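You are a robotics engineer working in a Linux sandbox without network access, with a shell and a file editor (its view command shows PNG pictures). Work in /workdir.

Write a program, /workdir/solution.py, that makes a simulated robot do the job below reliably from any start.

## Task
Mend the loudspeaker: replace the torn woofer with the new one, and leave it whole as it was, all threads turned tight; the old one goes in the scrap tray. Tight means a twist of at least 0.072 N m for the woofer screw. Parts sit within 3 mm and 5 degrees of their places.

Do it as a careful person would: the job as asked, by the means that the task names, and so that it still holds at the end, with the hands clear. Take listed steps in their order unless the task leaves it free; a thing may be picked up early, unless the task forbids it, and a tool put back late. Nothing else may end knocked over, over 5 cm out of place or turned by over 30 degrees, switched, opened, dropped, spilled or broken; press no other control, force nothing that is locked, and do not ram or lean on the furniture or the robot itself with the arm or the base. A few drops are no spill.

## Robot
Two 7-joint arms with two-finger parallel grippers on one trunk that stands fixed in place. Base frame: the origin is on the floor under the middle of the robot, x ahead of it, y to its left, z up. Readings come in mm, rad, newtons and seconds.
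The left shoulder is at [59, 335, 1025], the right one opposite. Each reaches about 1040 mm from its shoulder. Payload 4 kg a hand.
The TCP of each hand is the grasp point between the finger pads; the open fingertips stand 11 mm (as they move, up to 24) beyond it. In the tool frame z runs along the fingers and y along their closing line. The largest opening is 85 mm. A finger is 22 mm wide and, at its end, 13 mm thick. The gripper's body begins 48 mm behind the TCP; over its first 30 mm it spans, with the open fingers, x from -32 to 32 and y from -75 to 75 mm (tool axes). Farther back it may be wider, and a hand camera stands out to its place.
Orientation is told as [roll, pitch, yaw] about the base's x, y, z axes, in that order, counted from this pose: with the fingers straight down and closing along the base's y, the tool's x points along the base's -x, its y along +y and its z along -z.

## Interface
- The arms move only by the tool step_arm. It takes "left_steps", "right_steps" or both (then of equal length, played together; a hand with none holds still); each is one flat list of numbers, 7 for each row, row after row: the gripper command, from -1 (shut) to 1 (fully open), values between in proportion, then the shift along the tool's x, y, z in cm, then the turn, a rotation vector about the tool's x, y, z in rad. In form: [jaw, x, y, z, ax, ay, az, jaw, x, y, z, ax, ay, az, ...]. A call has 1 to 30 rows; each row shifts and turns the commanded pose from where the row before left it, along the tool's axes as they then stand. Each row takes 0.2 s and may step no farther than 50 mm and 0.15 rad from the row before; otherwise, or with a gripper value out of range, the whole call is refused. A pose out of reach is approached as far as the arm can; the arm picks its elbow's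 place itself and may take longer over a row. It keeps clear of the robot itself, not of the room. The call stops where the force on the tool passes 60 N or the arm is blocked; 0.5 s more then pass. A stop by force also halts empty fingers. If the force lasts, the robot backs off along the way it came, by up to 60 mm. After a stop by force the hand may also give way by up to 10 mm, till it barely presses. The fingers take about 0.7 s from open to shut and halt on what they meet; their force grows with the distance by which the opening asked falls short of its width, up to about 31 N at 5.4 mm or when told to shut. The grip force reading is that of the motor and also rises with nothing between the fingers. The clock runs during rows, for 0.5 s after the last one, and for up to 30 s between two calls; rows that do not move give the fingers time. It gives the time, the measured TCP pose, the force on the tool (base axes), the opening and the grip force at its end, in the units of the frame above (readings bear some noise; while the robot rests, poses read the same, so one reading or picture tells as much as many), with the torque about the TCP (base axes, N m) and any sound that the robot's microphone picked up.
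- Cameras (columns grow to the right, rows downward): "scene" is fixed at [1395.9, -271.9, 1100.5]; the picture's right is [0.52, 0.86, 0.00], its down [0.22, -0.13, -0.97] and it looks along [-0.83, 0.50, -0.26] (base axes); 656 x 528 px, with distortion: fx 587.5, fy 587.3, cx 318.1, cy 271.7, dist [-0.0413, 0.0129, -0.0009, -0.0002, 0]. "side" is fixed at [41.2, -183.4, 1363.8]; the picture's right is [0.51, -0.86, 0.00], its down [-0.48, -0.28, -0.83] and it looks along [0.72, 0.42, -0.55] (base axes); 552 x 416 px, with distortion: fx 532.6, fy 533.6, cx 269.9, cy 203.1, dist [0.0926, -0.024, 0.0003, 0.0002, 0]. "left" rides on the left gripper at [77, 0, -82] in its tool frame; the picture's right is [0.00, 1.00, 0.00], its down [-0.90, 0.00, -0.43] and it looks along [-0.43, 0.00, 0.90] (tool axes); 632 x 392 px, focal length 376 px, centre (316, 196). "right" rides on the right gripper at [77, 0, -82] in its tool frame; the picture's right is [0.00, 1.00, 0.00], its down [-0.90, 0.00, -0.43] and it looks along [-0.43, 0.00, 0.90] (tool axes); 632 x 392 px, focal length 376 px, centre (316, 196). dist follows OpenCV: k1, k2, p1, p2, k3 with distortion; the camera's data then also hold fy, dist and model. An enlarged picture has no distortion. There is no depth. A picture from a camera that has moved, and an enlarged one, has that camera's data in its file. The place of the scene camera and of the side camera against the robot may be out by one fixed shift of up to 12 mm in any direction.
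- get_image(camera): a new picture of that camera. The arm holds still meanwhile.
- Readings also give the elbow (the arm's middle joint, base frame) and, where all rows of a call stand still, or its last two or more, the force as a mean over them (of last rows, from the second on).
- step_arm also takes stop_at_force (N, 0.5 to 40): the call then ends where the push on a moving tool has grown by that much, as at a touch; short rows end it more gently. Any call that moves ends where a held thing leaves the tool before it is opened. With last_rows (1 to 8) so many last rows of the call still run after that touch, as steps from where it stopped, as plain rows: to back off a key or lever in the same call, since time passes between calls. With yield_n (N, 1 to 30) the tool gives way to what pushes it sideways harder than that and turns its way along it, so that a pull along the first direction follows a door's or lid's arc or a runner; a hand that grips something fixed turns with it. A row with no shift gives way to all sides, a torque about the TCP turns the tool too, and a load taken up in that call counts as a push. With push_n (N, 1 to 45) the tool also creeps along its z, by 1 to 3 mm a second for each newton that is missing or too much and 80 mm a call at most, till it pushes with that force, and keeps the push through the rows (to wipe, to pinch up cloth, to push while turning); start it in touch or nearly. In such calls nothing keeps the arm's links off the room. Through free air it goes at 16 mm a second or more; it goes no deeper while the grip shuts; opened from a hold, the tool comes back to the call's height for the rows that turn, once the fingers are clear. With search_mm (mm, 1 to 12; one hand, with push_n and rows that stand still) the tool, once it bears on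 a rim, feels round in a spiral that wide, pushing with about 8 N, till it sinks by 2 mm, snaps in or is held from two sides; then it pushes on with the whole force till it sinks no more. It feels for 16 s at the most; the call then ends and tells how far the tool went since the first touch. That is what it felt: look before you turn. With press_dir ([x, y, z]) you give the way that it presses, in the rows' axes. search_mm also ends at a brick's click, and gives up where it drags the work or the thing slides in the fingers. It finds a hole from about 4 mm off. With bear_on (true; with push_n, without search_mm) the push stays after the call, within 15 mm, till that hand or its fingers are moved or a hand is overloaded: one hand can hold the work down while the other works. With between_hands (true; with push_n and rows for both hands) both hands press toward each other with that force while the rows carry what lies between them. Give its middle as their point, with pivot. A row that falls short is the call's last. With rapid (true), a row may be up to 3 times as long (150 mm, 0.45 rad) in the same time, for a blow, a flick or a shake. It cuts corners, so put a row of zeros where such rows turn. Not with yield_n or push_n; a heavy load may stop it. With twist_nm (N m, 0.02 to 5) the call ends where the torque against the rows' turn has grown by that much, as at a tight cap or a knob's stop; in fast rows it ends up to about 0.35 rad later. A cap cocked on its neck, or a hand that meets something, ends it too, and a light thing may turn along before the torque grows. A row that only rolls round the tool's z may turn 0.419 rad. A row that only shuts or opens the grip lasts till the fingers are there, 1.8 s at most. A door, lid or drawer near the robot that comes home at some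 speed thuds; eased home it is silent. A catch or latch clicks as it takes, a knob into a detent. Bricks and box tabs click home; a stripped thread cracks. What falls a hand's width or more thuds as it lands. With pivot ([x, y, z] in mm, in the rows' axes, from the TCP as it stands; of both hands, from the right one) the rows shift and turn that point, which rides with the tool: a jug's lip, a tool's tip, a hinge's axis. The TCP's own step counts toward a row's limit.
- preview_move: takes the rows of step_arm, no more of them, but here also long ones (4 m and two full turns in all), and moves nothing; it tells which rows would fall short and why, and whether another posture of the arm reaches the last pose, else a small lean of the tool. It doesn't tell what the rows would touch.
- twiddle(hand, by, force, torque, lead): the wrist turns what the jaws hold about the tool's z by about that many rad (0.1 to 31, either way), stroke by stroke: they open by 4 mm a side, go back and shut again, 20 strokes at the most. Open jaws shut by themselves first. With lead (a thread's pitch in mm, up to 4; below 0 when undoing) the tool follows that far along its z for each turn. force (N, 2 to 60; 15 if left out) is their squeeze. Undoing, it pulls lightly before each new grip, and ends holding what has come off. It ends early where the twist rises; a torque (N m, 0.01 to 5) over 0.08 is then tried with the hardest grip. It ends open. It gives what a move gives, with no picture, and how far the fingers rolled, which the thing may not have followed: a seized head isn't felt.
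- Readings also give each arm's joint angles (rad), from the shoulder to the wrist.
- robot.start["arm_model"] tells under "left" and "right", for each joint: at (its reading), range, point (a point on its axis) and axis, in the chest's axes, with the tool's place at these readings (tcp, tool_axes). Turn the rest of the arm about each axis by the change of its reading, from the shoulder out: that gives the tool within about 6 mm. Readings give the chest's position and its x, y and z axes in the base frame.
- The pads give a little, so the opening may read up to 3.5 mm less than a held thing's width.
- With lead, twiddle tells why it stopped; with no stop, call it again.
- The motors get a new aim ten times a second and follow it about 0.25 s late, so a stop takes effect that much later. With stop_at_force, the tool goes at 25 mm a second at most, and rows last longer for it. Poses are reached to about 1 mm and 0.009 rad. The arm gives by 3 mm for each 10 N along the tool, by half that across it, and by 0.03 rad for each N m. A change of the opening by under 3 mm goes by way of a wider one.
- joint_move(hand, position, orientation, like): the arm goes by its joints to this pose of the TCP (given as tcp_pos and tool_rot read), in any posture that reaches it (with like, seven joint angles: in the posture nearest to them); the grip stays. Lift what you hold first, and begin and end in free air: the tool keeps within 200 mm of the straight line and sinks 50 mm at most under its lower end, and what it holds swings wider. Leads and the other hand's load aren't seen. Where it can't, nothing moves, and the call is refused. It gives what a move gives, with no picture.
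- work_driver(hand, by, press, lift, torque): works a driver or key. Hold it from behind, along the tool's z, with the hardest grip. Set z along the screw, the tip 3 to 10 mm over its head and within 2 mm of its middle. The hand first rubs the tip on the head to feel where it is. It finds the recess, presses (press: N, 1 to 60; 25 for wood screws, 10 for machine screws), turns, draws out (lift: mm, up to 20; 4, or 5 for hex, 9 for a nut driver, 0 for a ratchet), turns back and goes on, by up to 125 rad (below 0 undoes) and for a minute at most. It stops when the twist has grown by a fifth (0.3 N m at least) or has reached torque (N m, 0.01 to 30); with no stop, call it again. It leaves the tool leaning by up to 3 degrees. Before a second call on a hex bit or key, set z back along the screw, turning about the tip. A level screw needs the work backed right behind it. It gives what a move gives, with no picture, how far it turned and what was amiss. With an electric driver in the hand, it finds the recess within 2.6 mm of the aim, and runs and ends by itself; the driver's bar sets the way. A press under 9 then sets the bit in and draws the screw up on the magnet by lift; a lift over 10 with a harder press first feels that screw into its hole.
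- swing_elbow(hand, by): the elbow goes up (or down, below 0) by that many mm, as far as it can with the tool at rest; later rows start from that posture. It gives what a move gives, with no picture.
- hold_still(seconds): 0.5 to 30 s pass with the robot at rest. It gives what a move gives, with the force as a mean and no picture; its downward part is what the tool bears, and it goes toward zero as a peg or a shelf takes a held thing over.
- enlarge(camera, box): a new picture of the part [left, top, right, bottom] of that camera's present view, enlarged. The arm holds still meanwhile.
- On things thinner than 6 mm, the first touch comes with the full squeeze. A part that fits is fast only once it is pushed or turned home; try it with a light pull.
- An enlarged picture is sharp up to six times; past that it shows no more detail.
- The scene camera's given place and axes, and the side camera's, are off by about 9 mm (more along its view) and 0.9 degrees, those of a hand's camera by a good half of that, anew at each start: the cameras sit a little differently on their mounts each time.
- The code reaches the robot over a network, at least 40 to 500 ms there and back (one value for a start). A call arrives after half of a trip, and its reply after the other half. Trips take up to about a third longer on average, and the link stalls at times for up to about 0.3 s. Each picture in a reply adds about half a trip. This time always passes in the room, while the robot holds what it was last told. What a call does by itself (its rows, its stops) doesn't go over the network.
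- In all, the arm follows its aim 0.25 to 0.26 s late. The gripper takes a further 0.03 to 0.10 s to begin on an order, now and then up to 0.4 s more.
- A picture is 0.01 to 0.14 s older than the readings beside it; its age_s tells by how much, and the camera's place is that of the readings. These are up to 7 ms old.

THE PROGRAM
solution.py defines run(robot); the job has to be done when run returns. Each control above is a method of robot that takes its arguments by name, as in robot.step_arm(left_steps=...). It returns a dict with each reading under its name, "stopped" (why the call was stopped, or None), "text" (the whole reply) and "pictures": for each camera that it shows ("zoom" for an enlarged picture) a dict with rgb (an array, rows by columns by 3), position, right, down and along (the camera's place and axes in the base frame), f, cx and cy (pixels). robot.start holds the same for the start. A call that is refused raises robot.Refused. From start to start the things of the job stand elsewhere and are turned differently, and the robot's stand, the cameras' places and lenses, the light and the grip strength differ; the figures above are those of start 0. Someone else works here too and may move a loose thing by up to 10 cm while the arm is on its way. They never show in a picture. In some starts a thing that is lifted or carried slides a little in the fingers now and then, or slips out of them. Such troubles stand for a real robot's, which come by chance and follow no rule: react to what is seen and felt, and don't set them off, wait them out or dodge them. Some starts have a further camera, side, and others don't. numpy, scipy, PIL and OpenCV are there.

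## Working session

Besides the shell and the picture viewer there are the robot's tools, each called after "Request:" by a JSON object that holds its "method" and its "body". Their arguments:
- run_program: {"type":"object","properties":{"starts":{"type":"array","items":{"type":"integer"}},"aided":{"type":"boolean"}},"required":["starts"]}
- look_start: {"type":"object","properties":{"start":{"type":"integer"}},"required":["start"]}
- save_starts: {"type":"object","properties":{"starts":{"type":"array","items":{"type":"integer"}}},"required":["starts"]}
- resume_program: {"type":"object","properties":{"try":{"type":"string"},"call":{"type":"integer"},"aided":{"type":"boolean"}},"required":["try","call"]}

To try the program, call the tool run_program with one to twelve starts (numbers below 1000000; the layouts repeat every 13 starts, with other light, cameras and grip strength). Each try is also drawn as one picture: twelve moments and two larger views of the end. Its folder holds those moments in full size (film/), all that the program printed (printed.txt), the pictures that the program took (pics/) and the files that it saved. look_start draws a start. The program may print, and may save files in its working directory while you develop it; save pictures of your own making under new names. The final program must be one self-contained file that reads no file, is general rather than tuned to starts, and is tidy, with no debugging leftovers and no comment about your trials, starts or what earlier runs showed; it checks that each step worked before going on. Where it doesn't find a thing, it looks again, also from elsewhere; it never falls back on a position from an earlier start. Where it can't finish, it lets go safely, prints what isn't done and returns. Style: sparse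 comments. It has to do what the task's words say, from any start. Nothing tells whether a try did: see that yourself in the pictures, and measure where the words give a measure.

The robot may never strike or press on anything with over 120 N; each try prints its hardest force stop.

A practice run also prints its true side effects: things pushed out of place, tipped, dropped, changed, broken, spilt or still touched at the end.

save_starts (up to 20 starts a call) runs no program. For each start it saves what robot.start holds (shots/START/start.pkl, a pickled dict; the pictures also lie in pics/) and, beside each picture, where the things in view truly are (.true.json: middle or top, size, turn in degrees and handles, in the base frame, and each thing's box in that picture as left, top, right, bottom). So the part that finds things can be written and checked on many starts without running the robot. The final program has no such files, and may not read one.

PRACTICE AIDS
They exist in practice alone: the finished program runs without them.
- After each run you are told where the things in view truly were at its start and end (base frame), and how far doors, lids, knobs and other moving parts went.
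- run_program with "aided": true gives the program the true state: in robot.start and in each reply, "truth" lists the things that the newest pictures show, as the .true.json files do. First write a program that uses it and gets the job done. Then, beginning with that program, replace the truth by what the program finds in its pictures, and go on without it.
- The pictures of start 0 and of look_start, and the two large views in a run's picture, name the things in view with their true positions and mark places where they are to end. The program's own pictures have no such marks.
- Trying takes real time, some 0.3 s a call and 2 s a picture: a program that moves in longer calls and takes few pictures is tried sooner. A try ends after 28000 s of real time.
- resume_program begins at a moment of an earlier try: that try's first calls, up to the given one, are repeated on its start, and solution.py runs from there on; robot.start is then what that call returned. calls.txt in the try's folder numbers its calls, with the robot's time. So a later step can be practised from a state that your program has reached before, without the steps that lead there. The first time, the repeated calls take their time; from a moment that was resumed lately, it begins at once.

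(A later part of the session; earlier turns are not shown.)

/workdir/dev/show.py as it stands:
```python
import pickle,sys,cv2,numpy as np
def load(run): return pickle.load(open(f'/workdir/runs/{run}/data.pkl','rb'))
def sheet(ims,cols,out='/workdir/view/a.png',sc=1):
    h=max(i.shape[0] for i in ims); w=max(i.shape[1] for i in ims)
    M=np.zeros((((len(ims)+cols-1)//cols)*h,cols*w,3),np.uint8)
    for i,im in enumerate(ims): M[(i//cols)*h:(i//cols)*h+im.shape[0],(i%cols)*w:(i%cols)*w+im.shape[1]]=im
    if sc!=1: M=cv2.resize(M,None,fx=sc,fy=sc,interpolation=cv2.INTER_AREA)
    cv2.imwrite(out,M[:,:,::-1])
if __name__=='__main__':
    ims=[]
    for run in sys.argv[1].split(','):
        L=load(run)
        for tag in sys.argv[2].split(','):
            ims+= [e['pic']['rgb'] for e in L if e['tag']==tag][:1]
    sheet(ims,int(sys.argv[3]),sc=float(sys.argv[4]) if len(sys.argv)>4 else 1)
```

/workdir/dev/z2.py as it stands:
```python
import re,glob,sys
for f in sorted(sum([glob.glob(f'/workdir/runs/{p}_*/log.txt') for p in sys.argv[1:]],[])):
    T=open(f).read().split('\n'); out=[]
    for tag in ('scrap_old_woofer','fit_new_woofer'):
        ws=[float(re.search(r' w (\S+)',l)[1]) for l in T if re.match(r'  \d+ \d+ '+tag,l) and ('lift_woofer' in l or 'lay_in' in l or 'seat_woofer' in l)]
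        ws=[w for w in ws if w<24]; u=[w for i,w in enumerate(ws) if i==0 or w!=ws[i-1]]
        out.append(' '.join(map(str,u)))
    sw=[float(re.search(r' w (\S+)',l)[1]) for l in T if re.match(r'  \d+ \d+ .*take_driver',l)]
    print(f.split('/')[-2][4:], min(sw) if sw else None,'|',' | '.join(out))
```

```bash
cd /workdir && sed -n 431,840p src/d_job.py
```

```text
                with suppress(Slipped):
                    caught = hand.feel(12 * UP, 6, 3)
                    if caught:
                        hand.play(hand.turned(tip, 0.9, 0.08))
                        caught = hand.feel(12 * UP, 6, 3)
                    if not caught or hand.pose()[0][2] > position[2] + 2:
                        hand.go(hand.above(tip, self.cabinet.origin[2] + 22), step=15)
                        return tip
            self.release_screw()
        raise Slipped('a screw could not be picked up')

    def screw_lean(self, grip):
        """How the screw held at grip leans, as a turn from upright; none if that is slight or unclear."""
        view = self.enlarged(grip, 20)
        facing = rot(bearing(view.eye - grip) * UP)
        fits = [view.settle_free(SCREW, grip + shift - SCREW_GRIP * R[:, 2], R, (0.9, 0.5, 0.25), 0.3)
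                for R in (facing @ rot(tilt * DEG * Y) for tilt in (0, -11, 11)) for shift in around(1.5, 13)]
        _, R, support = max(fits, key=lambda fit: fit[2] - 0.5 * np.hypot(*fit[1][:2, 2]))
        lean = np.cross(UP, R[:, 2])
        return lean * (support > 0.6 and np.linalg.norm(lean) > 4 * DEG)

    def carry_screw(self, tip, spot):
        """Bring the screw over that spot of the cabinet; gives its tip, the spot's place and the hand's attitude."""
        goal = self.cabinet.at(*spot)
        R = self.screw_attitude(goal)
        self.travel((level(goal, self.cabinet.origin[2] + 10) - R @ tip, R), tip, CABINET_HEIGHT + 22)
        lean = rot(self.screw_lean(self.hand.at(tip) + SCREW_GRIP * UP))
        return tip + SCREW_GRIP * R.T @ (UP - lean @ UP), goal, lean.T @ R

    def release_screw(self):
        self.hand.release(24, 14, 7)

    def stand_screw(self, tip, corner):
        """Stand the held screw of that corner beside the tweeter."""
        hand = self.hand
        tip, spot, R = self.carry_screw(tip, PARKING[corner])
        hand.put(tip, spot + 5 * UP, R, 1.5, 2)
        if not hand.feel(-11 * UP, 1.5, 0.7):
            raise Trouble('a screw could not be set down')
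        self.release_screw()
        heads = self.see_heads(spot + SCREW_LENGTH * UP)
        if not heads:
            raise Slipped('the screw did not stay upright')
        self.heads[corner] = self.cabinet.local(heads[0])

    def park_screw(self, corner):
        try:
            self.stand_screw(self.pick_screw(self.heads[corner]), corner)
        except Slipped:
            self.recover_screw(corner)

    def insert_screw(self, corner):
        for attempt in range(6):
            try:
                held = self.pick_screw(self.heads[corner])
                tip, goal, R = self.carry_screw(held, (*corner, LOOSE_HEAD - SCREW_LENGTH))
                if not self.feed(tip, goal, R, 9, 1.5, 1.5 + 0.6 * attempt, 13):
                    self.stand_screw(held, corner)
                    continue
            except Slipped:
                self.recover_screw(corner)
                continue
            self.release_screw()
            self.heads[corner] = (*corner, LOOSE_HEAD + 3)
            if any(apart(head, goal) < 1.8 for head in self.see_heads(goal + SCREW_LENGTH * UP)):
                return
        raise Trouble('a screw does not sit in its hole')

    # A fallen screw

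    def see_thread(self, near, reach):
        """What looks most like a lying screw within reach of that place: its thread's middle, x toward its tip."""
        view = self.enlarged(near, reach + 5)
        rgb, points = view.from_above(near, reach + 8, 0.2)
        ripple, inner, places = rgb.mean(2), np.s_[40:-40, 40:-40], []
        ripple = np.nan_to_num(ripple - cv2.blur(ripple, (5, 5)))
        ripple /= cv2.GaussianBlur(abs(ripple), (0, 0), 2) + 0.1
        for yaw in np.arange(0, 180, 10) * DEG:
            phase = 2 * np.pi / PITCH * points @ heading(yaw)
            power = np.hypot(*(cv2.GaussianBlur(ripple * wave(phase), (0, 0), 5) for wave in (np.sin, np.cos)))
            step = np.int32(np.round(17 * heading(yaw)[1::-1]))
            score = np.min([np.roll(power, k * step, (0, 1)) for k in (-1, 0, 1)], 0)
            score = cv2.GaussianBlur(score, (0, 0), 4)[inner]
            places.append(Place(points[inner].reshape(-1, 3)[score.argmax()], yaw, score.max()))
        thread = best_of(places)

        def facets(end):
            patch = np.array([[thread.at(end * x, y / 4) for y in range(-20, 21)] for x in (6.7, 7.7, 8.7)])
            return np.nansum(abs(np.diff(view.sample(view.pixel(patch)).mean(2))))

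        return Place(thread.origin, thread.yaw + np.pi * (facets(1) > facets(-1)), thread.support)

    def grip_lying_screw(self, point, target, R):
        """Bring that point of the fingers down to the surface at target and shut them on the screw's head."""
        hand = self.hand
        hand.set_jaw(18)
        self.travel((target + 24 * UP - R @ point, R), point, CABINET_HEIGHT + 70)
        hand.put(point, target + 18 * UP, R, 0.6)
        hand.feel(-22 * UP, 1.5, 0.8)
        if hand.at(point)[2] > target[2] + 6 or not 7.5 < hand.grip(0) < 10.5:
            hand.release(18, 20, 7)
            raise Slipped('a fallen screw could not be gripped')
        hand.holding = 'screw'

    def take_lying_screw(self, thread):
        """Lay the screw on a free corner and grip its head there aslant, as if it stood; gives its tip in the hand."""
        hand, goal = self.hand, Place(self.cabinet.at(-58, -58), self.cabinet.yaw + 45 * DEG)
        yaw = goal.yaw + np.pi / 2 + wrap(thread.yaw - goal.yaw - np.pi / 2, np.pi)
        self.grip_lying_screw(FINGERTIPS, thread.at(z=-5), attitude(yaw))
        R = attitude(yaw + goal.yaw - thread.yaw)
        self.travel((goal.at(z=12) - R @ FINGERTIPS, R), clear=CABINET_HEIGHT + 30)
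        hand.put(FINGERTIPS, goal.at(z=5), R, 1.0, 2)
        hand.feel(-9 * UP, 1.5, 0.8)
        hand.release(18, 20, 7)
        self.grip_lying_screw(FINGER_CORNER, goal.at(-6.5), attitude(goal.yaw + np.pi, 61 * DEG, goal.yaw))
        position, R = hand.pose()
        hand.rise(70)
        return R.T @ (goal.at(6, 0, 2) - position) * [1, 0, 1]

    def take_stray_screw(self, corner):
        """Search the cabinet's top for a screw that lies or stands astray; gives its tip in the hand's axes."""
        last = self.hand.at(FINGERTIPS)
        self.find_cabinet(overhead=True)
        others = [self.cabinet.at(*spot) for key, spot in self.heads.items() if key != corner]
        tiles = [self.cabinet.at(x, y, 5) for x in range(-57, 58, 38) for y in range(-55, 136, 38)]
        for tile in sorted(tiles, key=lambda tile: apart(tile, last)):
            self.travel(self.viewpoint(tile, self.overhead(tile), 200), clear=CABINET_HEIGHT + 45, slack=60)
            thread = self.see_thread(self.see_thread(tile, 21).origin, 6)
            if thread.support > 0.2 and min(apart(thread.origin, other) for other in others) > 7:
                return self.take_lying_screw(thread)
            for head in self.see_heads(tile + 10 * UP, 28):
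                if min(apart(head, other) for other in others) > 8:
                    spot = self.cabinet.local(head)[:2]
                    return self.pick_screw((*spot, LOOSE_HEAD if apart(spot, corner) < 6 else SCREW_LENGTH))
        raise Trouble('a fallen screw is nowhere to be seen')

    def recover_screw(self, corner):
        for _ in range(6):
            with suppress(Slipped):
                return self.stand_screw(self.take_stray_screw(corner), corner)
        raise Trouble('a fallen screw could not be stood up again')

    # The woofers

    def woofer_stands(self, view, place):
        """A standing woofer shows its blue cone, at the height that fits what is under it."""
        x, y, z = self.cabinet.local(place.origin)
        ground = 0 if abs(x) < 75 and abs(y - 40) < 115 else -CABINET_HEIGHT
        height = FLANGE if np.hypot(x, y) < 8 else ground + WOOFER_HEIGHT
        red, _, blue = view.sample(view.pixel(place.origin + 0.8 * CONE[None, :, :3])).T
        return abs(z - height) < 5 and np.mean(blue > 1.15 * red) > 0.4

    def find_woofer(self, near):
        """Find a stray woofer on the table or on the loudspeaker, and tip it upright if it lies on its side."""
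        def wanted(place):
            if self.scrapped:
                return apart(place.origin, self.tray.origin) > 110
            return self.cabinet.local(place.origin)[0] > -110

        def find(view, middle):
            def places(outline, heights, yaws):
                spots = [level(middle + offset, self.table + z) for offset in around(85, 13) for z in heights]
                return filter(wanted, (view.search(outline, spot, 62, yaws, 2.5) for spot in spots))

            heights = WOOFER_HEIGHT, CABINET_HEIGHT + FLANGE, CABINET_HEIGHT + WOOFER_HEIGHT
            standing = best_of((place for place in places(CONE, heights, [0]) if self.woofer_stands(view, place)), 0.4)
            return standing or best_of(places(LYING_WOOFER, [LYING_HEIGHT], np.arange(0, 360, 10) * DEG), 0.45)

        for _ in range(4):
            place = self.scan('the woofer', near, WOOFER_HEIGHT, find)
            if place.origin[2] > self.table + LYING_HEIGHT + 1:
                return place
            self.tip_upright(place)
            near = place.at(-65)
        raise Trouble('the woofer could not be set upright')

    def tip_upright(self, lying):
        """Push the upper edge of the flange back over the magnet; the plug passes between the fingers."""
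        hand, start, end = self.hand, lying.at(8, 0, 27), lying.at(-52, 0, 27)
        R = self.roomiest([attitude(lying.yaw + turn * DEG, lean * DEG, lying.yaw + toward * DEG)
                           for lean in (0, 15) for toward in range(0, 360, 90) for turn in (0, 180)], start, end)
        hand.set_jaw(34)
        self.travel((start + 40 * UP - R @ FINGERTIPS, R))
        if not hand.feel(-40 * UP, 3, 4):
            hand.feel(end - start, 8, 4)
        hand.rise(40)

    def lift_woofer(self, outline, place, attitude_for):
        """Take a woofer by its plug; gives its middle and axes in the hand's axes."""
        hand = self.hand
        for attempt in range(6):
            R = self.roomiest([rot(turn * DEG * UP) @ attitude_for(place) for turn in (0, 90, -90)], place.origin)
            hand.set_jaw(34)
            self.travel((place.at(z=36 + 60 * (attempt % 2)) - R @ FINGERTIPS, R))
            view = self.picture()
            guesses = [Place(place.at(z=z), place.yaw) for z in (0, 3.5)]
            found = best_of(self.spot(view, outline, guess, 0.45, QUARTER_TURN) for guess in guesses)
            if not found:
                if attempt:
                    place = self.find_woofer(place.origin)
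                continue
            moved, place = apart(found.origin, place.origin), found
            if moved > 6:
                continue
            hand.go((place.at(z=24) - R @ FINGERTIPS, R), step=15)
            if hand.feel(-20 * UP, 4, 4):
                continue
            hand.put(FINGERTIPS, place.at(z=2), R, 0.6, 3)
            if not 16 < hand.grip(0) < 23:
                hand.grip(34)
                continue
            hand.holding = 'woofer'
            position, R = hand.pose()
            held = R.T @ (place.origin - position), R.T @ place.R
            if hand.feel(12 * UP, 14, 3):
                raise Trouble('the woofer does not come free')
            hand.rise(50, 10)
            return held
        raise Trouble('the woofer could not be taken')

    def measure_woofer(self, view, held):
        origin, R, support = view.settle_free(WOOFER, *view.in_room(*held), (5, 1.5, 0.7), 0.05)
        if support < 0.4:
            raise Slipped('the woofer is not in the hand as it should be')
        return view.in_hand(origin, R)

    def carry(self, point, target, R):
        z = self.table + CABINET_HEIGHT + SCREW_LENGTH + WOOFER_HEIGHT + 18
        self.hand.go(self.hand.above(point, z), (level(target, z) - R @ point, R), step=25)

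    def set_down(self):
        """Lower whatever is held till it touches, and let go of it."""
        hand = self.hand
        if hand.holding:
            hand.feel((self.table - hand.at(FINGERTIPS)[2]) * UP, 3, 3)
        hand.release(min(85, hand.read('width') + 15), 20)

    def lay_in_tray(self, held):
        hand = self.hand
        for _ in range(3):
            middle = self.tray.origin
            goal = level(middle - 18 * heading(radial(middle)), self.table + TRAY_FLOOR + WOOFER_HEIGHT)
            R = self.overhead(goal, 28)
            self.carry(held[0], goal, R)
            hand.go((goal + 70 * UP - R @ held[0], R), step=25)
            found = self.spot(self.picture(), TRAY, self.tray, 0.25, QUARTER_TURN, 3)
            if found and apart(found.origin, middle) < 15:
                hand.feel(-62 * UP, 4, 5)
                hand.feel(-14 * UP, 3, 2)
                hand.release(34, 45)
                return
            self.tray = found or self.tray
        raise Trouble('the scrap tray cannot be made out')

    def tray_is_filled(self):
        middle = self.tray.origin
        self.hand.set_jaw(85)
        self.travel(self.viewpoint(middle, self.overhead(middle, 28), 350), slack=200)
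        view = self.picture()
        self.tray = self.spot(view, TRAY, self.tray, 0.25, QUARTER_TURN, 3) or self.tray
        red, _, blue = view.from_above(self.tray.origin, 62, 2)[0].T
        return np.mean(red < 1.45 * blue) > 0.1

    def bring_to_tray(self, old):
        """A woofer that falls on the way is taken up and laid down again, even out of the tray."""
        for _ in range(5):
            with suppress(Slipped):
                self.lay_in_tray(self.lift_woofer(CONE, old, lambda place: self.overhead(place.origin, 28)))
                if self.tray_is_filled():
                    return
            near = self.hand.at(FINGERTIPS)
            self.find_cabinet(BOX, overhead=True)
            old = self.find_woofer(near)
        raise Trouble('the torn woofer could not be brought to the tray')

    def scrap_old_woofer(self):
        near = self.cabinet.origin + [190, -20, 0]
        self.tray = self.scan_for('the scrap tray', near, TRAY_HEIGHT, TRAY, QUARTER_TURN, 3, 0.45)
        self.find_cabinet(overhead=True)
        try:
            self.bring_to_tray(Place(self.cabinet.at(z=FLANGE), self.cabinet.yaw))
        except Trouble:
            if self.hand.holding or not self.tray_is_filled():
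                raise
        self.scrapped = True

    def seat_woofer(self, held):
        hand, nominal = self.hand, self.overhead(self.cabinet.origin)

        def square(held):
            yaw = bearing(nominal @ held[1][:, 0])
            return rot((yaw + wrap(self.cabinet.yaw - yaw, np.pi / 2)) * UP) @ held[1].T

        for attempt in range(6):
            self.carry(held[0], self.cabinet.origin, square(held))
            view = self.picture()
            held = self.measure_woofer(view, held)
            found = self.spot(view, BOX, self.cabinet, 0.25, self.cabinet.yaw + np.arange(-30, 31, 5) * DEG)
            if not found or apart(found.origin, self.cabinet.origin) > 2:
                self.cabinet = found or self.cabinet
                continue
            goal, R = self.cabinet.at(z=FLANGE), square(held)
            hand.put(held[0], goal + (WOOFER_HEIGHT + 5) * UP, R, 1.0, 2)
            if hand.feel((6 - WOOFER_HEIGHT) * UP, 3, 4):
                continue
            if self.feed(held[0], goal, R, 5, 0.6 + 0.15 * attempt, 2, 5):
                hand.put(held[0], goal + 0.3 * UP, R, 0.4, 8)
                hand.release(34, 45)
                return
        raise Slipped('the new woofer did not go into its seat')

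    def fit_new_woofer(self):
        self.find_cabinet(OPEN_CABINET, overhead=True)
        near = self.cabinet.origin - [220, 50, 0]
        new = self.scan_for('the new woofer', near, WOOFER_HEIGHT, WOOFER, QUARTER_TURN, 2, 0.7)

        def attitude_for(place):
            return self.overhead(self.cabinet.origin, turn=wrap(place.yaw - self.cabinet.yaw, np.pi / 2))

        for attempt in range(4):
            with suppress(Slipped):
                self.seat_woofer(self.lift_woofer(WOOFER, new, attitude_for))
                view = self.find_cabinet(overhead=True)
                cone = view.settle(CONE, Place(self.cabinet.at(z=FLANGE), 0))
                centred = cone.support > 0.4 and apart(cone.origin, self.cabinet.origin) < 1.5 + 0.2 * attempt
                if centred and self.woofer_stands(view, cone):
                    return
            near = self.hand.at(FINGERTIPS)
            self.set_down()
            self.find_cabinet(BOX, overhead=True)
            new = self.find_woofer(near)
        raise Trouble('the new woofer does not sit in its place')

    # The whole job

    def find_bearings(self):
        self.get_ready()
        self.calibrate()

    def drive_screws(self, inward, drive):
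        """Work the four screws crosswise."""
        corners = list(CORNERS)
        for _ in range(3):
            with suppress(Slipped):
                self.find_cabinet()
                self.take_driver()
                if self.was_inward is None:
                    self.was_inward = not self.green_shows()
                self.set_way(inward)
                self.draw_driver()
                while corners:
                    drive(corners[0])
                    corners.pop(0)
                return
        raise Trouble('the driver keeps slipping out of the hand')

    def put_back_driver(self):
        """Leave the driver in its block, its bar set as it was."""
        for _ in range(3):
            with suppress(Slipped):
                if self.hand.holding:
                    self.dock_driver()
                else:
                    self.take_driver()
                self.set_way(self.was_inward)
                self.leave_driver()
                return
        raise Trouble('the driver keeps slipping out of the hand')

    def undo_screws(self):
        self.drive_screws(False, self.undo)

    def take_out_screws(self):
        for corner in PARKING:
            self.park_screw(corner)

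    def put_in_screws(self):
        for corner in reversed(PARKING):
            self.insert_screw(corner)

    def tighten_screws(self):
        self.drive_screws(True, self.tighten)

    def let_go(self):
        """Put down whatever is held and take both hands clear."""
        hand, helper = self.hand, self.helper
        with suppress(Exception):
            helper.go(helper.above(ZERO, 1000), self.HELPER_REST)
        with suppress(Exception):
            if hand.holding == 'driver':
                self.dock_driver()
                self.leave_driver()
        with suppress(Exception):
            self.set_down()
        with suppress(Exception):
            hand.go(hand.above(FINGERTIPS, self.table + 270), slack=200)


def run(robot):
    job = Job(robot)
    steps = [job.find_bearings, job.undo_screws, job.put_back_driver, job.take_out_screws, job.scrap_old_woofer,
             job.fit_new_woofer, job.put_in_screws, job.tighten_screws, job.put_back_driver]
    try:
        while steps:
            steps[0]()
            steps.pop(0)
        print('done: the new woofer is in, its screws are tight and the torn one is in the scrap tray')
    except Exception as trouble:
        print(f'stopped: {trouble}. Not done:', ', '.join(step.__name__.replace('_', ' ') for step in steps))
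    job.let_go()
```

```bash
cd /workdir && python dev/z2.py 061 2>&1 | cut -c1-220 | head -30; cat dev/z5.py | head -30; cat dev/lg.sh; cat dev/ls.sh; ls runs/061_start192
```

```text
start173 42.0 | 19.8 | 19.4
start182 42.0 | 19.8 | 19.7
start183 42.0 | 19.8 | 20.0
start184 41.9 | 20.1 | 20.0
start185 41.8 | 19.3 | 19.5
start186 41.9 | 19.4 19.0 | 19.5
start187 42.0 | 19.4 | 19.4
start188 42.1 | 19.8 | 20.0
start189 41.9 | 19.6 | 19.7
start190 41.8 | 19.5 19.2 | 19.4 19.2
start191 41.9 | 19.4 | 19.6
start192 41.9 | 19.5 | 19.7
import re,glob,collections
runs=[f for f in sorted(glob.glob('/workdir/runs/0[2-6]*/log.txt')) if '#DROP' not in open(f).read() and '#PLAN' not in open(f).read()]
full=[f for f in runs if 'PRINT' in open(f).read()]
print(len(runs),len(full))
for f in runs:
    T=[l for l in open(f).read().split('\n') if re.match(r'  \d+ \d+ ',l)]
    for i,l in enumerate(T):
        if 'left the tool' in l or 'thud' in l:
            w=float(re.search(r' w (\S+)',T[i-1])[1])
            if w>30 or w<12: print(f.split('/')[-2],w,re.sub(r' F \[.*!!','',re.sub(r'\s+',' ',l))[:130],'|',re.findall(r'PRINT (.{0,50})',open(f).read())[-1:])
#!/bin/bash
# lg.sh run from to : compact log between call numbers
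awk -v a=$2 -v b=$3 '/^  [0-9]+ /{n=$1} n>=a && n<=b' /workdir/runs/$1/log.txt | sed -E 's/  +/ /g; s/\[ /[/g; s/ \]/]/g; s/stop_at_force/saf/; s/\x27//g; s/ screws \[\(/ S (/' | cut -c1-${4:-190}
#!/bin/bash
# ls.sh run : screw recovery events
awk '/#PLAN/{f=1} f' /workdir/runs/$1/log.txt | awk '/^#    screw/{s=$NF; if(s>b){b=s;l=$0}; next} {if(l){print l; l=""; b=0}; print}' | grep -E "^#PLAN|^#DROP|^# thread|^# head|^#    screw|^# lean|PRINT|!!|grip_lying_screw l 4 |pick_screw l 4 \[" | sed -E 's/  +/ /g; s/\[ /[/g; s/ \]/]/g; s/stop_at_force/saf/; s/\x27//g; s/array//g; s/park_screw\/(recover_screw\/)?(take_stray_screw\/)?//; s/insert_screw\/(recover_screw\/)?(take_stray_screw\/)?//; s/take_lying_screw/TL/; s/shift_lying_screw/SL/; s/grip_lying_screw/GL/; s/ Tz [-0-9.]+//; s/ F \[[^]]*\]//; s/, /,/g' | cut -c1-${2:-130}
calls.txt
data.pkl
film
film.png
log.txt
pics
printed.txt
solution.py
```

```bash
cd /workdir && cat dev/shim.py; cat dev/v.py; ls dev
```

```text
# ---------------------------------------------------------------- debug shim
import sys, pickle, time, traceback
np.set_printoptions(suppress=True, precision=2, linewidth=220)
_T = {}; _S = []; _N = [0, 0.0]; _JOB = []
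def say(*a):
    with open('log.txt', 'a') as f: f.write(' '.join(str(v) for v in a) + '\n')
def _stack():
    f = sys._getframe(1); names = []
    while f:
        n = f.f_code.co_name
        if hasattr(Job, n) and not n.startswith('_') and n not in ('mend', 'picture', 'enlarged', 'travel', 'find_bearings', 'drive_screws', 'undo_screws', 'take_out_screws', 'put_in_screws', 'tighten_screws', 'put_back_driver'): names.append(n)
        f = f.f_back
    return '/'.join(names[::-1])
def _learn(rep):
    sc = [t for t in rep.get('truth') or [] if t['name'] == 'woofer screw']
    if 'truth' in rep: _S[:] = sc
    for t in rep.get('truth') or []:
        o = _T.get(t['name']); j = _JOB[0] if _JOB else None
        if o and 'centre' in t and t['name'] in ('spare loudspeaker', 'tool block', 'scrap tray', 'cross screwdriver', 'leaflet', 'screw stand', 'new woofer', 'torn woofer', 'electric cross screwdriver') and 'centre' in o:
            d = np.array(t['centre']) - o['centre']; held = j and j.hand.holding and j.hand.holding in t['name'] and t['name'] != 'cross screwdriver'
            if (np.linalg.norm(d) > 1.5 or abs(t['tilt'] - o['tilt']) > 2) and not held and 'woofer' + 'x' not in t['name']: say('#MOVED', t['name'], t['centre'], d, t['yaw'], 'tilt', t['tilt'], 'since', o['n'])
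        _T[t['name']] = dict(t, n=_N[0])
_DROP = {}; _PATH = [0.0]
def _inject(s, name, kw):
    """practice only: open the fingers by themselves after a set path with a thing in the hand"""
    j = _JOB[0] if _JOB else None
    if not j or name != 'step_arm' or 'left_steps' not in kw: return kw
    what = j.hand.holding
    if not what or not _DROP.get(what) or len(kw) > 1: return kw
    rows = np.reshape(kw['left_steps'], (-1, 7)).copy(); path = np.cumsum(10 * np.linalg.norm(rows[:, 1:4], axis=1))
    if path[-1] < _DROP[what][0]:
        _DROP[what][0] -= path[-1]; return kw
    k = int(np.argmax(path >= _DROP[what].pop(0)))
    rows = rows[:k + 2]; rows[k:, 0] = (s.last['left_width'] + 14) / 42.5 - 1
    rows = np.vstack([rows[:25], [[rows[-1, 0], 0, 0, 0, 0, 0, 0]], [[-1, 0, 0, 0, 0, 0, 0]] * 4])
    if k > 23: rows[23:26, 0] = (s.last['left_width'] + 14) / 42.5 - 1
    say('#DROP', what, 'row', k)
    return dict(left_steps=[float(v) for v in rows.ravel()])
class Spy:
    def __init__(s, robot): s.r = robot; s.start = robot.start; s.Refused = robot.Refused; s.last = robot.start; _learn(robot.start)
    def __getattr__(s, name):
        def call(**kw):
            kw = _inject(s, name, kw)
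            rep = getattr(s.r, name)(**kw); _N[0] += 1; _learn(rep); tag = _stack()
            if 'left_tcp_pos' in rep:
                s.last = rep; _N[1] = rep['clock']; side = 'right' if 'right_steps' in kw else kw.get('hand', 'left')
                m = [l[:150] for l in rep['text'].split('\n') if l and not l.startswith(('left_', 'right_', 'chest', 'clock', 'truth')) and 'allow a turn' not in l]
                m = ['TOUCH' if 'changed by as much' in l else 'TWIST ' + l[:18] if 'torque grew' in l else l for l in m]
                o = {k: v for k, v in kw.items() if not k.endswith('_steps') and k != 'press_dir'}
                say(' ', _N[0], '%.0f' % rep['clock'], tag, side[0], len(kw.get(side + '_steps', [])) // 7, o or '', np.array(rep[side + '_tcp_pos']), 'F', np.array(rep[side + '_force']), 'Tz', rep[side + '_torque'][2], 'w', rep[side + '_width'], 'j %.2f %.2f' % tuple(rep[side + '_joint angles'][3::3]), '!! ' + str(m) if m else '')
            else:
                j = _JOB[0]; pic = list(rep['pictures'].values())[0]; pic = dict(pic, rgb=cv2.imencode('.png', pic['rgb'])[1])
                with open('data.pkl', 'ab') as f:
                    pickle.dump(dict(n=_N[0], tag=tag, kind=name, pic=pic, truth=rep.get('truth'), mount=tuple(j.mount), table=j.table, cabinet=j.cabinet and (j.cabinet.origin, j.cabinet.yaw), read={k: v for k, v in s.last.items() if k.startswith(('left_', 'right_'))}), f)
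                say(' ', _N[0], name, tag)
            return rep
        return call
def _wrap(cls, name, after):
    inner = getattr(cls, name)
    def outer(s, *a, **k):
        r = inner(s, *a, **k)
        try: after(s, r, *a, **k)
        except Exception as e: say('shim', name, repr(e))
        return r
    setattr(cls, name, outer)
def _name(o): return next((k for k, v in globals().items() if v is o), '?')
def _cab(j, r, *a, **k):
    t = _T.get('spare loudspeaker')
    if not t: return say('# cabinet', j.cabinet.origin, '%.2f' % (j.cabinet.yaw / DEG), 'sup %.2f' % j.cabinet.support)
    t = _T['spare loudspeaker']; c = Place(level(t['centre'], 870), t['yaw'] * DEG).at(0, -40)
    say('# cabinet', j.cabinet.origin, '%.2f' % (j.cabinet.yaw / DEG), 'sup %.2f' % j.cabinet.support, 'err', j.cabinet.origin - c, t['yaw'], 'screws', [((j.cabinet.R.T @ (s['centre'] - j.cabinet.origin)).round(1).tolist(), s['tilt']) for s in _S])
def _drv(j, r, view):
    t = _T.get('electric cross screwdriver shaft'); tip = view.in_room(j.tip, j.driver_axes)[0]
    say('# driver', j.tip, j.driver_axes[:, 2], 'err', tip - t['pivot'] if t and t['n'] == _N[0] else None)
def _wfr(j, r, view, held):
    o, R = view.in_room(*r)
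    if not _T: return say('# woofer', r[0], 'moved', r[0] - held[0], 'tilt', R[:2, 2] / DEG)
    t = min((_T[n] for n in ('new woofer', 'torn woofer') if n in _T), key=lambda t: np.linalg.norm(t['centre'] - o))
    say('# woofer', r[0], 'moved', r[0] - held[0], 'tilt', R[:2, 2] / DEG, 'err', o - t['centre'] - 18 * UP, t['tilt'], 'yaw %.1f' % (np.arctan2(R[1, 0], R[0, 0]) / DEG), t['yaw'])
def _press(a, r, *x, **k):
    j = _JOB[0]; tip = a.at(j.tip); c = j.cabinet; q = c.R.T @ (tip - c.origin); q[:2] -= 39 * np.sign(q[:2]); say('#    tip', q)
def _put(a, r, point, target, *x, **k): say('#    put miss', a.at(point) - target)
_wrap(Job, 'measure_driver', _drv); _wrap(Arm, 'press', _press); _wrap(Job, 'find_cabinet', _cab); _wrap(Job, 'measure_woofer', _wfr); _wrap(Arm, 'put', _put)
_wrap(Job, 'calibrate', lambda j, r: say('# mount', j.mount.seat, j.mount.bias, j.mount.shift, j.mount.turn * 1e3, 'table %.2f' % j.table))
_wrap(Job, 'feed', lambda j, r, point, goal, *a: say('# feed', r, j.hand.at(point) - goal))
_wrap(View, 'search', lambda v, r, o, *a: say('# search', _name(o), r.origin, '%.1f' % (r.yaw / DEG), 'sup %.2f' % r.support))
_wrap(View, 'settle', lambda v, r, o, *a: say('#    settle', _name(o), r.origin, '%.1f' % (r.yaw / DEG), 'sup %.2f' % r.support) if sys._getframe(2).f_code.co_name != 'search' else None)
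_wrap(View, 'settle_free', lambda v, r, o, *a: say('#    free', _name(o), r[0], 'sup %.2f' % r[2]) if o is not SCREW else None)
def _head(j, r, head, *a):
    r = r[0] if r else None
    t = min(_S, key=lambda t: np.linalg.norm(t['centre'] - head)) if _S else None
    say('# head', None if r is None else (r - head)[:2], 'true', t and (t['centre'] - head + 8 * UP, t['tilt'], t['yaw']))
_wrap(Job, 'see_heads', _head)
def _lean(j, r, grip):
    t = min(_S, key=lambda t: np.linalg.norm(t['centre'] - grip)) if _S else None
    say('# lean', r / DEG, 'true', t and (t['centre'] - grip + 5.5 * UP, t['tilt']))
_wrap(Job, 'screw_lean', _lean)
_wrap(Job, '__init__', lambda j, r, *a: _JOB.insert(0, j))
_run = run
_print = print
def print(*a): say('PRINT', *a); _print(*a)
def run(robot):
    try: _run(Spy(robot))
    except Exception: say(traceback.format_exc()); raise
import sys,pickle,glob,time; sys.path.insert(0,'/workdir/dev')
from show import load,sheet
for f in sorted(glob.glob('/workdir/src/[a-c]_*.py')): exec(open(f).read())
np.set_printoptions(suppress=True,precision=2,linewidth=200)
R16=['016_start%d'%i for i in (13,14,15,16,17,18,19,20,21,22,24)]
def tr(e,name):
    for t in e['truth'] or []:
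        if t['name']==name: return t
def toolpose(e,side='left'):
    r=e['read']; return np.array(r[side+'_tcp_pos']),Rotation.from_euler('xyz',r[side+'_tool_rot']).as_matrix()@FLIP
def tags(L,*t): return [e for e in L if e['tag'] in t]
def flat(v,place,reach,grain):
    s=np.arange(-round(reach/grain),round(reach/grain)+1)*grain
    P=place.origin+s[None,:,None]*place.R[:,0]+s[::-1,None,None]*place.R[:,1]
    return np.uint8(np.nan_to_num(v.sample(v.pixel(P))))
def draw(v,outline,origin,R,col=(0,255,0),im=None,k=1):
    if im is None: im=cv2.resize(np.array(v.picture['rgb']),None,fx=k,fy=k,interpolation=cv2.INTER_CUBIC)
    for p in v.pixel(origin+outline[:,:3]@R.T):
        q=(p+0.5)*k-0.5
        if abs(q).max()<5000: cv2.circle(im,(int(round(q[0]*8)),int(round(q[1]*8))),6,col,-1,cv2.LINE_AA,3)
    return im
MT=pickle.load(open('/workdir/dev/mounts.pkl','rb'))
def vw(run,e):
    m=e['mount'] if 'mount' in e else np.r_[MT[run][:6],0,0,0] if run in MT else np.zeros(9)
    v=View(e['pic'],Mount(*m) if len(m)==4 else Mount(CAMERA_AT,m[6:],m[:3],m[3:6])); v.picture=e['pic']; return v
def tplace(e,name,z):
    t=tr(e,name); return Place(level(t.get('centre',t.get('top')),z),t['yaw']*DEG)
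def grid(im,reach,grain,step):
    im=im.copy(); n=round(reach/grain)
    for s in np.arange(-(reach//step)*step,reach+1e-6,step):
        k=int(round(s/grain))+n
        im[k,::6]=(0,255,0); im[::6,k]=(0,255,0)
    return im
def dpose(e):
    s=tr(e,'electric cross screwdriver shaft'); d=tr(e,'electric cross screwdriver')
    if not s or not d: return None
    tip=np.array(s['pivot']); z=np.array(d['centre'])-tip; z/=np.linalg.norm(z); x=heading(d['yaw']*DEG); x-=z*(x@z); x/=np.linalg.norm(x)
    return tip,np.array([x,np.cross(z,x),z]).T
def moved(o,d): o=o.copy(); o[:,:3]+=d; return o

def load(run):
    out=[]
    with open(f'/workdir/runs/{run}/data.pkl','rb') as f:
        while True:
            try: e=pickle.load(f)
            except EOFError: break
            if isinstance(e,list): return e
            e['pic']['rgb']=cv2.imdecode(e['pic']['rgb'],1); out.append(e)
    return out
base.py
build.sh
calsim.py
cams.py
carry.py
e1.py
e10.py
e11.py
e12.py
e13.py
e2.py
e3.py
e4.py
e5.py
e6.py
e7.py
e8.py
e9.py
heads.py
job.py
kin.py
lg.sh
ls.sh
mkres.py
mont.py
mot.py
mounts.pkl
r1.py
r2.py
reach.py
retry.py
shim.py
show.py
slides.py
strip.py
sub.py
sum.py
t1.py
t10.py
t2.py
t3.py
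t4.py
t5.py
t6.py
t7.py
t8.py
t9.py
v.py
w1.py
w2.py
w3.py
w4.py
w5.py
w6.py
w7.py
w8.py
w9.py
x1.py
x10.py
x11.py
x12.py
x13.py
x14.py
x2.py
x3.py
x4.py
x5.py
x6.py
x7.py
x8.py
x9.py
y1.py
y10.py
y11.py
y12.py
y13.py
y2.py
y3.py
y4.py
y5.py
y6.py
y7.py
y8.py
y9.py
z1.py
z2.py
z3.py
z4.py
z5.py
```

```bash
cd /workdir && for s in 173 182 183 184 185 186 187 188 189 190 191 192; do echo -n "$s: "; grep -E "tighten l" runs/061_start$s/log.txt | grep -oE "TWIST [a-z ]+[0-9.]*" | tr '\n' '|' | sed 's/TWIST //g; s/the torque grew//g' | cut -c1-150; echo; done; grep -nE "park_screw|# head" runs/061_start192/log.txt | sed -E 's/  +/ /g' | cut -c1-150 | grep -vE "get_image|enlarge" | sed -n 1,70p
```

```text
173: stopped in row 24|stopped in row 5|stopped in row 23|stopped in row 4|stopped in row 27|stopped in row 5|stopped in row 24|stopped in row 4|

182: stopped in row 25|stopped in row 5|stopped in row 21|stopped in row 4|stopped in row 26|stopped in row 4|stopped in row 26|stopped in row 8|

183: stopped in row 25|stopped in row 5|stopped in row 23|stopped in row 4|stopped in row 23|stopped in row 4|stopped in row 22|stopped in row 5|

184: stopped in row 21|stopped in row 5|stopped in row 26|stopped in row 4|stopped in row 25|stopped in row 4|stopped in row 22|stopped in row 4|

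185: stopped in row 24|stopped in row 4|stopped in row 25|stopped in row 5|stopped in row 26|stopped in row 4|stopped in row 26|stopped in row 4|

186: stopped in row 27|stopped in row 4|stopped in row 23|stopped in row 4|stopped in row 22|stopped in row 4|stopped in row 27|stopped in row 5|

187: stopped in row 30|stopped in row 5|stopped in row 28|stopped in row 5|stopped in row 22|stopped in row 4|stopped in row 27|stopped in row 5|

188: stopped in row 22|stopped in row 4|stopped in row 22|stopped in row 4|stopped in row 24|stopped in row 4|stopped in row 22|stopped in row 4|

189: stopped in row 27|stopped in row 5|stopped in row 28|stopped in row 4|stopped in row 24|stopped in row 4|stopped in row 23|stopped in row 4|

190: stopped in row 25|stopped in row 4|stopped in row 23|stopped in row 4|stopped in row 26|stopped in row 4|stopped in row 21|stopped in row 5|

191: stopped in row 27|stopped in row 4|stopped in row 27|stopped in row 4|stopped in row 24|stopped in row 4|stopped in row 23|stopped in row 4|

192: stopped in row 25|stopped in row 5|stopped in row 25|stopped in row 3|stopped in row 24|stopped in row 4|stopped in row 22|stopped in row 4|

154: 95 197 park_screw/pick_screw/find_cabinet l 29 [ 611.2 24.8 1030.9] F [ 0.5 -1.5 -0.6] Tz -0.01 w 23.8 j 1.00 2.35 
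158: 97 200 park_screw/pick_screw l 6 [595.1 16.8 913.5] F [ 1.2 0.5 -0.4] Tz -0.01 w 23.8 j 1.36 2.20 
161:# head [0.02 0.13] true None
162: 99 202 park_screw/pick_screw l 2 [594.5 17.9 909.4] F [0.2 0.7 0.1] Tz 0.0 w 23.8 j 1.37 2.19 
164: 100 203 park_screw/pick_screw l 4 {'stop_at_force': 3} [594.4 17.5 900.6] F [0.3 0.7 0.3] Tz -0.01 w 23.8 j 1.38 2.18 
165: 101 205 park_screw/pick_screw l 2 [594.8 17.4 898.8] F [ 0.3 0.4 -0.6] Tz 0.01 w 23.8 j 1.38 2.18 
167: 102 206 park_screw/pick_screw l 4 [594.8 17.3 898.9] F [-0.7 -1. -0.5] Tz 0.03 w 9.0 j 1.38 2.18 
168: 103 208 park_screw/pick_screw l 5 {'stop_at_force': 6} [594.8 16.6 910.8] F [ 1.1 -0.1 0.7] Tz 0.04 w 9.0 j 1.37 2.19 
169: 104 210 park_screw/pick_screw l 3 [594.5 16.7 926.8] F [0.6 0.2 0.5] Tz 0.01 w 9.0 j 1.34 2.21 
170: 105 213 park_screw/stand_screw/carry_screw l 11 [562.8 108.5 914.9] F [ 0.1 0.5 -0.4] Tz 0.01 w 9.0 j 1.44 1.51 
173: 107 217 park_screw/stand_screw l 2 [562.4 109. 909.7] F [-0.9 0.2 0.3] Tz -0.04 w 9.0 j 1.45 1.51 
175: 108 220 park_screw/stand_screw l 17 {'stop_at_force': 1.5} [562.1 108.7 905.1] F [-0.8 0.2 -0.2] Tz 0.01 w 9.0 j 1.46 1.50 !! ['TOUCH']
176: 109 222 park_screw/stand_screw/release_screw l 4 [562. 108.7 905.1] F [ 0.8 0.2 -0.6] Tz -0.03 w 24.1 j 1.46 1.50 
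177: 110 223 park_screw/stand_screw/release_screw l 3 [562.1 109. 919.1] F [-0.3 -0.5 -0.2] Tz 0.0 w 24.1 j 1.44 1.52 
180:# head [ 0.6 -0.18] true None
181: 112 227 park_screw/pick_screw/find_cabinet l 11 [ 611.1 24.5 1030.1] F [-0.7 0.5 -0.6] Tz 0.03 w 24.1 j 1.01 2.35 
185: 114 230 park_screw/pick_screw l 6 [671.8 29.4 911.9] F [ 0.2 -0.1 -0.6] Tz 0.0 w 24.1 j 1.08 2.29 
188:# head [-0.35 0.1 ] true None
189: 116 232 park_screw/pick_screw l 2 [672.2 30.3 908.6] F [ 0. -0.4 -0.6] Tz 0.01 w 24.1 j 1.09 2.29 
191: 117 234 park_screw/pick_screw l 4 {'stop_at_force': 3} [671.6 30.5 900.9] F [0.4 0.3 0.7] Tz 0.01 w 24.1 j 1.10 2.28 
192: 118 235 park_screw/pick_screw l 2 [671.6 30.5 898.7] F [-0.6 0.1 0.4] Tz 0.02 w 24.1 j 1.11 2.27 
194: 119 237 park_screw/pick_screw l 4 [671.6 30.4 898.8] F [-0.5 0.2 -0.1] Tz -0.03 w 8.8 j 1.11 2.27 
195: 120 239 park_screw/pick_screw l 5 {'stop_at_force': 6} [671.6 30.5 911. ] F [0.8 1.6 0.2] Tz 0.0 w 8.8 j 1.09 2.29 
196: 121 241 park_screw/pick_screw l 3 [671.7 30.3 927. ] F [0.1 0. 0.9] Tz 0.02 w 8.8 j 1.06 2.30 
197: 122 243 park_screw/stand_screw/carry_screw l 6 [670.5 129.1 915.6] F [-0.5 0.4 -0.2] Tz -0.01 w 8.8 j 1.26 2.26 
200: 124 247 park_screw/stand_screw l 2 [670.4 128.9 910. ] F [-0.6 0.4 0.2] Tz -0.04 w 8.8 j 1.27 2.26 
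202: 125 250 park_screw/stand_screw l 17 {'stop_at_force': 1.5} [670.3 128.6 905.1] F [-0.4 -0.2 0.2] Tz -0.01 w 8.8 j 1.28 2.25 !! ['TOUCH']
203: 126 252 park_screw/stand_screw/release_screw l 4 [670.3 128.6 905.2] F [-0.1 0. -0.2] Tz 0.01 w 23.9 j 1.28 2.25 
204: 127 253 park_screw/stand_screw/release_screw l 3 [670.2 128.1 919. ] F [-0.6 1.3 -0.4] Tz 0.01 w 23.9 j 1.25 2.27 
207:# head [-0.31 -0.02] true None
208: 129 256 park_screw/pick_screw/find_cabinet l 8 [ 611. 23.8 1030.7] F [-0.1 0.5 -0.1] Tz -0.02 w 23.9 j 1.00 2.35 
212: 131 259 park_screw/pick_screw l 7 [686.9 -46.2 912.8] F [ 0.3 0.4 -0.2] Tz 0.04 w 23.9 j 0.79 2.36 
215:# head [-0.26 0.04] true None
216: 133 261 park_screw/pick_screw l 2 [685.9 -45.5 908.4] F [0.2 0.5 0.5] Tz 0.01 w 23.9 j 0.80 2.36 
218: 134 263 park_screw/pick_screw l 4 {'stop_at_force': 3} [685.8 -45.9 899.2] F [0.6 0. 0.1] Tz -0.02 w 23.9 j 0.82 2.35 
219: 135 264 park_screw/pick_screw l 2 [685.5 -46.1 897.2] F [-0.3 -0.3 -0.4] Tz -0.03 w 23.9 j 0.82 2.35 
221: 136 267 park_screw/pick_screw l 4 [685.4 -46.1 897.6] F [-0.3 -0.1 0.3] Tz 0.0 w 8.6 j 0.84 2.34 
222: 137 269 park_screw/pick_screw l 5 {'stop_at_force': 6} [685.7 -45.8 909.7] F [ 0.4 -0.1 -0.8] Tz 0.03 w 8.6 j 0.82 2.35 
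223: 138 270 park_screw/pick_screw l 3 [685.1 -46.5 925.2] F [-0.2 0.3 -0.1] Tz 0.01 w 8.6 j 0.79 2.37 
224: 139 272 park_screw/stand_screw/carry_screw l 7 [680.3 80.3 912.6] F [0.9 0.4 0.5] Tz -0.02 w 8.6 j 1.14 2.28 
227: 141 276 park_screw/stand_screw l 2 [679.6 79.5 908.4] F [ 1.1 -0.1 0.3] Tz 0.01 w 8.6 j 1.15 2.27 
229: 142 279 park_screw/stand_screw l 17 {'stop_at_force': 1.5} [680.1 79.1 903.7] F [-0.6 -0.6 0. ] Tz -0.01 w 8.6 j 1.16 2.26 !! ['TOUCH']
230: 143 281 park_screw/stand_screw/release_screw l 4 [680.1 79.1 903.7] F [ 0.3 0.7 -0.5] Tz 0.0 w 24.4 j 1.16 2.26 
231: 144 283 park_screw/stand_screw/release_screw l 3 [680.1 79.4 918.1] F [ 0. -0.3 0. ] Tz 0.02 w 24.4 j 1.14 2.28 
234:# head [ 0.92 -0.15] true None
235: 146 286 park_screw/pick_screw/find_cabinet l 7 [ 609.7 25.3 1031.3] F [-0.6 0.2 -0.3] Tz 0.0 w 24.4 j 1.01 2.35 
239: 148 289 park_screw/pick_screw l 7 [610. -59.7 911.4] F [-0.2 -0.1 0.3] Tz 0.01 w 24.4 j 1.12 2.26 
242:# head [0.13 0.22] true None
243: 150 291 park_screw/pick_screw l 2 [609.6 -58.9 908.3] F [-0.1 -0.6 -0.7] Tz -0.01 w 24.4 j 1.13 2.25 
245: 151 292 park_screw/pick_screw l 4 {'stop_at_force': 3} [609.7 -59.7 900.9] F [-0.3 0.5 0.2] Tz 0.02 w 24.4 j 1.14 2.25 
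246: 152 294 park_screw/pick_screw l 2 [608.6 -60.4 898.6] F [ 0.3 -0.8 0.2] Tz 0.01 w 24.4 j 1.15 2.23 
247: 153 295 park_screw/pick_screw l 2 [609.8 -59.8 899. ] F [-0.3 0.4 0.1] Tz -0.02 w 24.4 j 1.15 2.24 
249: 154 297 park_screw/pick_screw l 4 [610. -59.8 899. ] F [ 0.6 -0.8 1. ] Tz -0.01 w 8.8 j 1.14 2.24 
250: 155 299 park_screw/pick_screw l 5 {'stop_at_force': 6} [609.9 -59.9 898.9] F [ 1.4 -0.7 -0.4] Tz -0.02 w 8.8 j 1.14 2.25 !! ['TOUCH']
251: 156 302 park_screw/pick_screw l 13 [609.3 -60.6 899.3] F [ 1.4 -1.9 0.4] Tz -0.07 w 9.4 j 0.74 1.49 
252: 157 304 park_screw/pick_screw l 5 {'stop_at_force': 6} [608.8 -60.3 899. ] F [-1.1 -0.6 -0.5] Tz -0.04 w 9.4 j 0.74 1.49 !! ['TOUCH']
253: 158 306 park_screw/pick_screw/release_screw l 4 [609.4 -59.9 899.1] F [-1.1 0. 0. ] Tz 0.01 w 24.1 j 0.74 1.49 
254: 159 307 park_screw/pick_screw/release_screw l 3 [609. -59.4 913.5] F [-0.1 0.4 0. ] Tz 0.02 w 24.1 j 0.71 1.50 
255: 160 310 park_screw/pick_screw/find_cabinet l 12 [ 611.5 25.4 1030.9] F [-0.6 0.4 -0.8] Tz 0.01 w 24.1 j 1.02 2.36 
259: 162 313 park_screw/pick_screw l 7 [608.6 -59.2 912. ] F [0.1 0.5 0.2] Tz 0.0 w 24.1 j 1.12 2.27 
262:# head [-0.08 -0.2 ] true None
263: 164 315 park_screw/pick_screw l 2 [608.4 -59.3 908.3] F [1. 1.3 0.9] Tz 0.0 w 24.1 j 1.13 2.27 
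265: 165 317 park_screw/pick_screw l 4 {'stop_at_force': 3} [607.6 -60.1 900.6] F [ 1. -0.2 0.3] Tz 0.0 w 24.1 j 1.14 2.26 
266: 166 318 park_screw/pick_screw l 2 [607.7 -60.4 898.2] F [-0.3 0.5 0.5] Tz 0.01 w 24.1 j 1.15 2.25 
268: 167 320 park_screw/pick_screw l 4 [607.9 -59.6 898.1] F [-0.3 1.4 0.3] Tz -0.03 w 8.8 j 1.15 2.25 
269: 168 322 park_screw/pick_screw l 5 {'stop_at_force': 6} [607.6 -61.8 901.2] F [ 0.5 -0.3 2.1] Tz 0.02 w 8.8 j 1.14 2.26 !! ['TOUCH']
270: 169 326 park_screw/pick_screw l 13 [607.7 -61.2 897.9] F [ 0.1 0.6 -2.2] Tz -0.03 w 8.8 j 0.75 1.49 
271: 170 327 park_screw/pick_screw l 5 {'stop_at_force': 6} [607.7 -61.2 897.9] F [ 0.2 0.6 -0.6] Tz -0.02 w 8.8 j 0.75 1.49 !! ['TOUCH']
272: 171 329 park_screw/pick_screw/release_screw l 4 [607.7 -61.2 897.7] F [-0.2 0.1 0.1] Tz 0.02 w 24.3 j 0.75 1.49 
273: 172 330 park_screw/pick_screw/release_screw l 3 [607.5 -61.1 911.6] F [-0.6 0.2 0. ] Tz 0.01 w 24.3 j 0.72 1.50 
```

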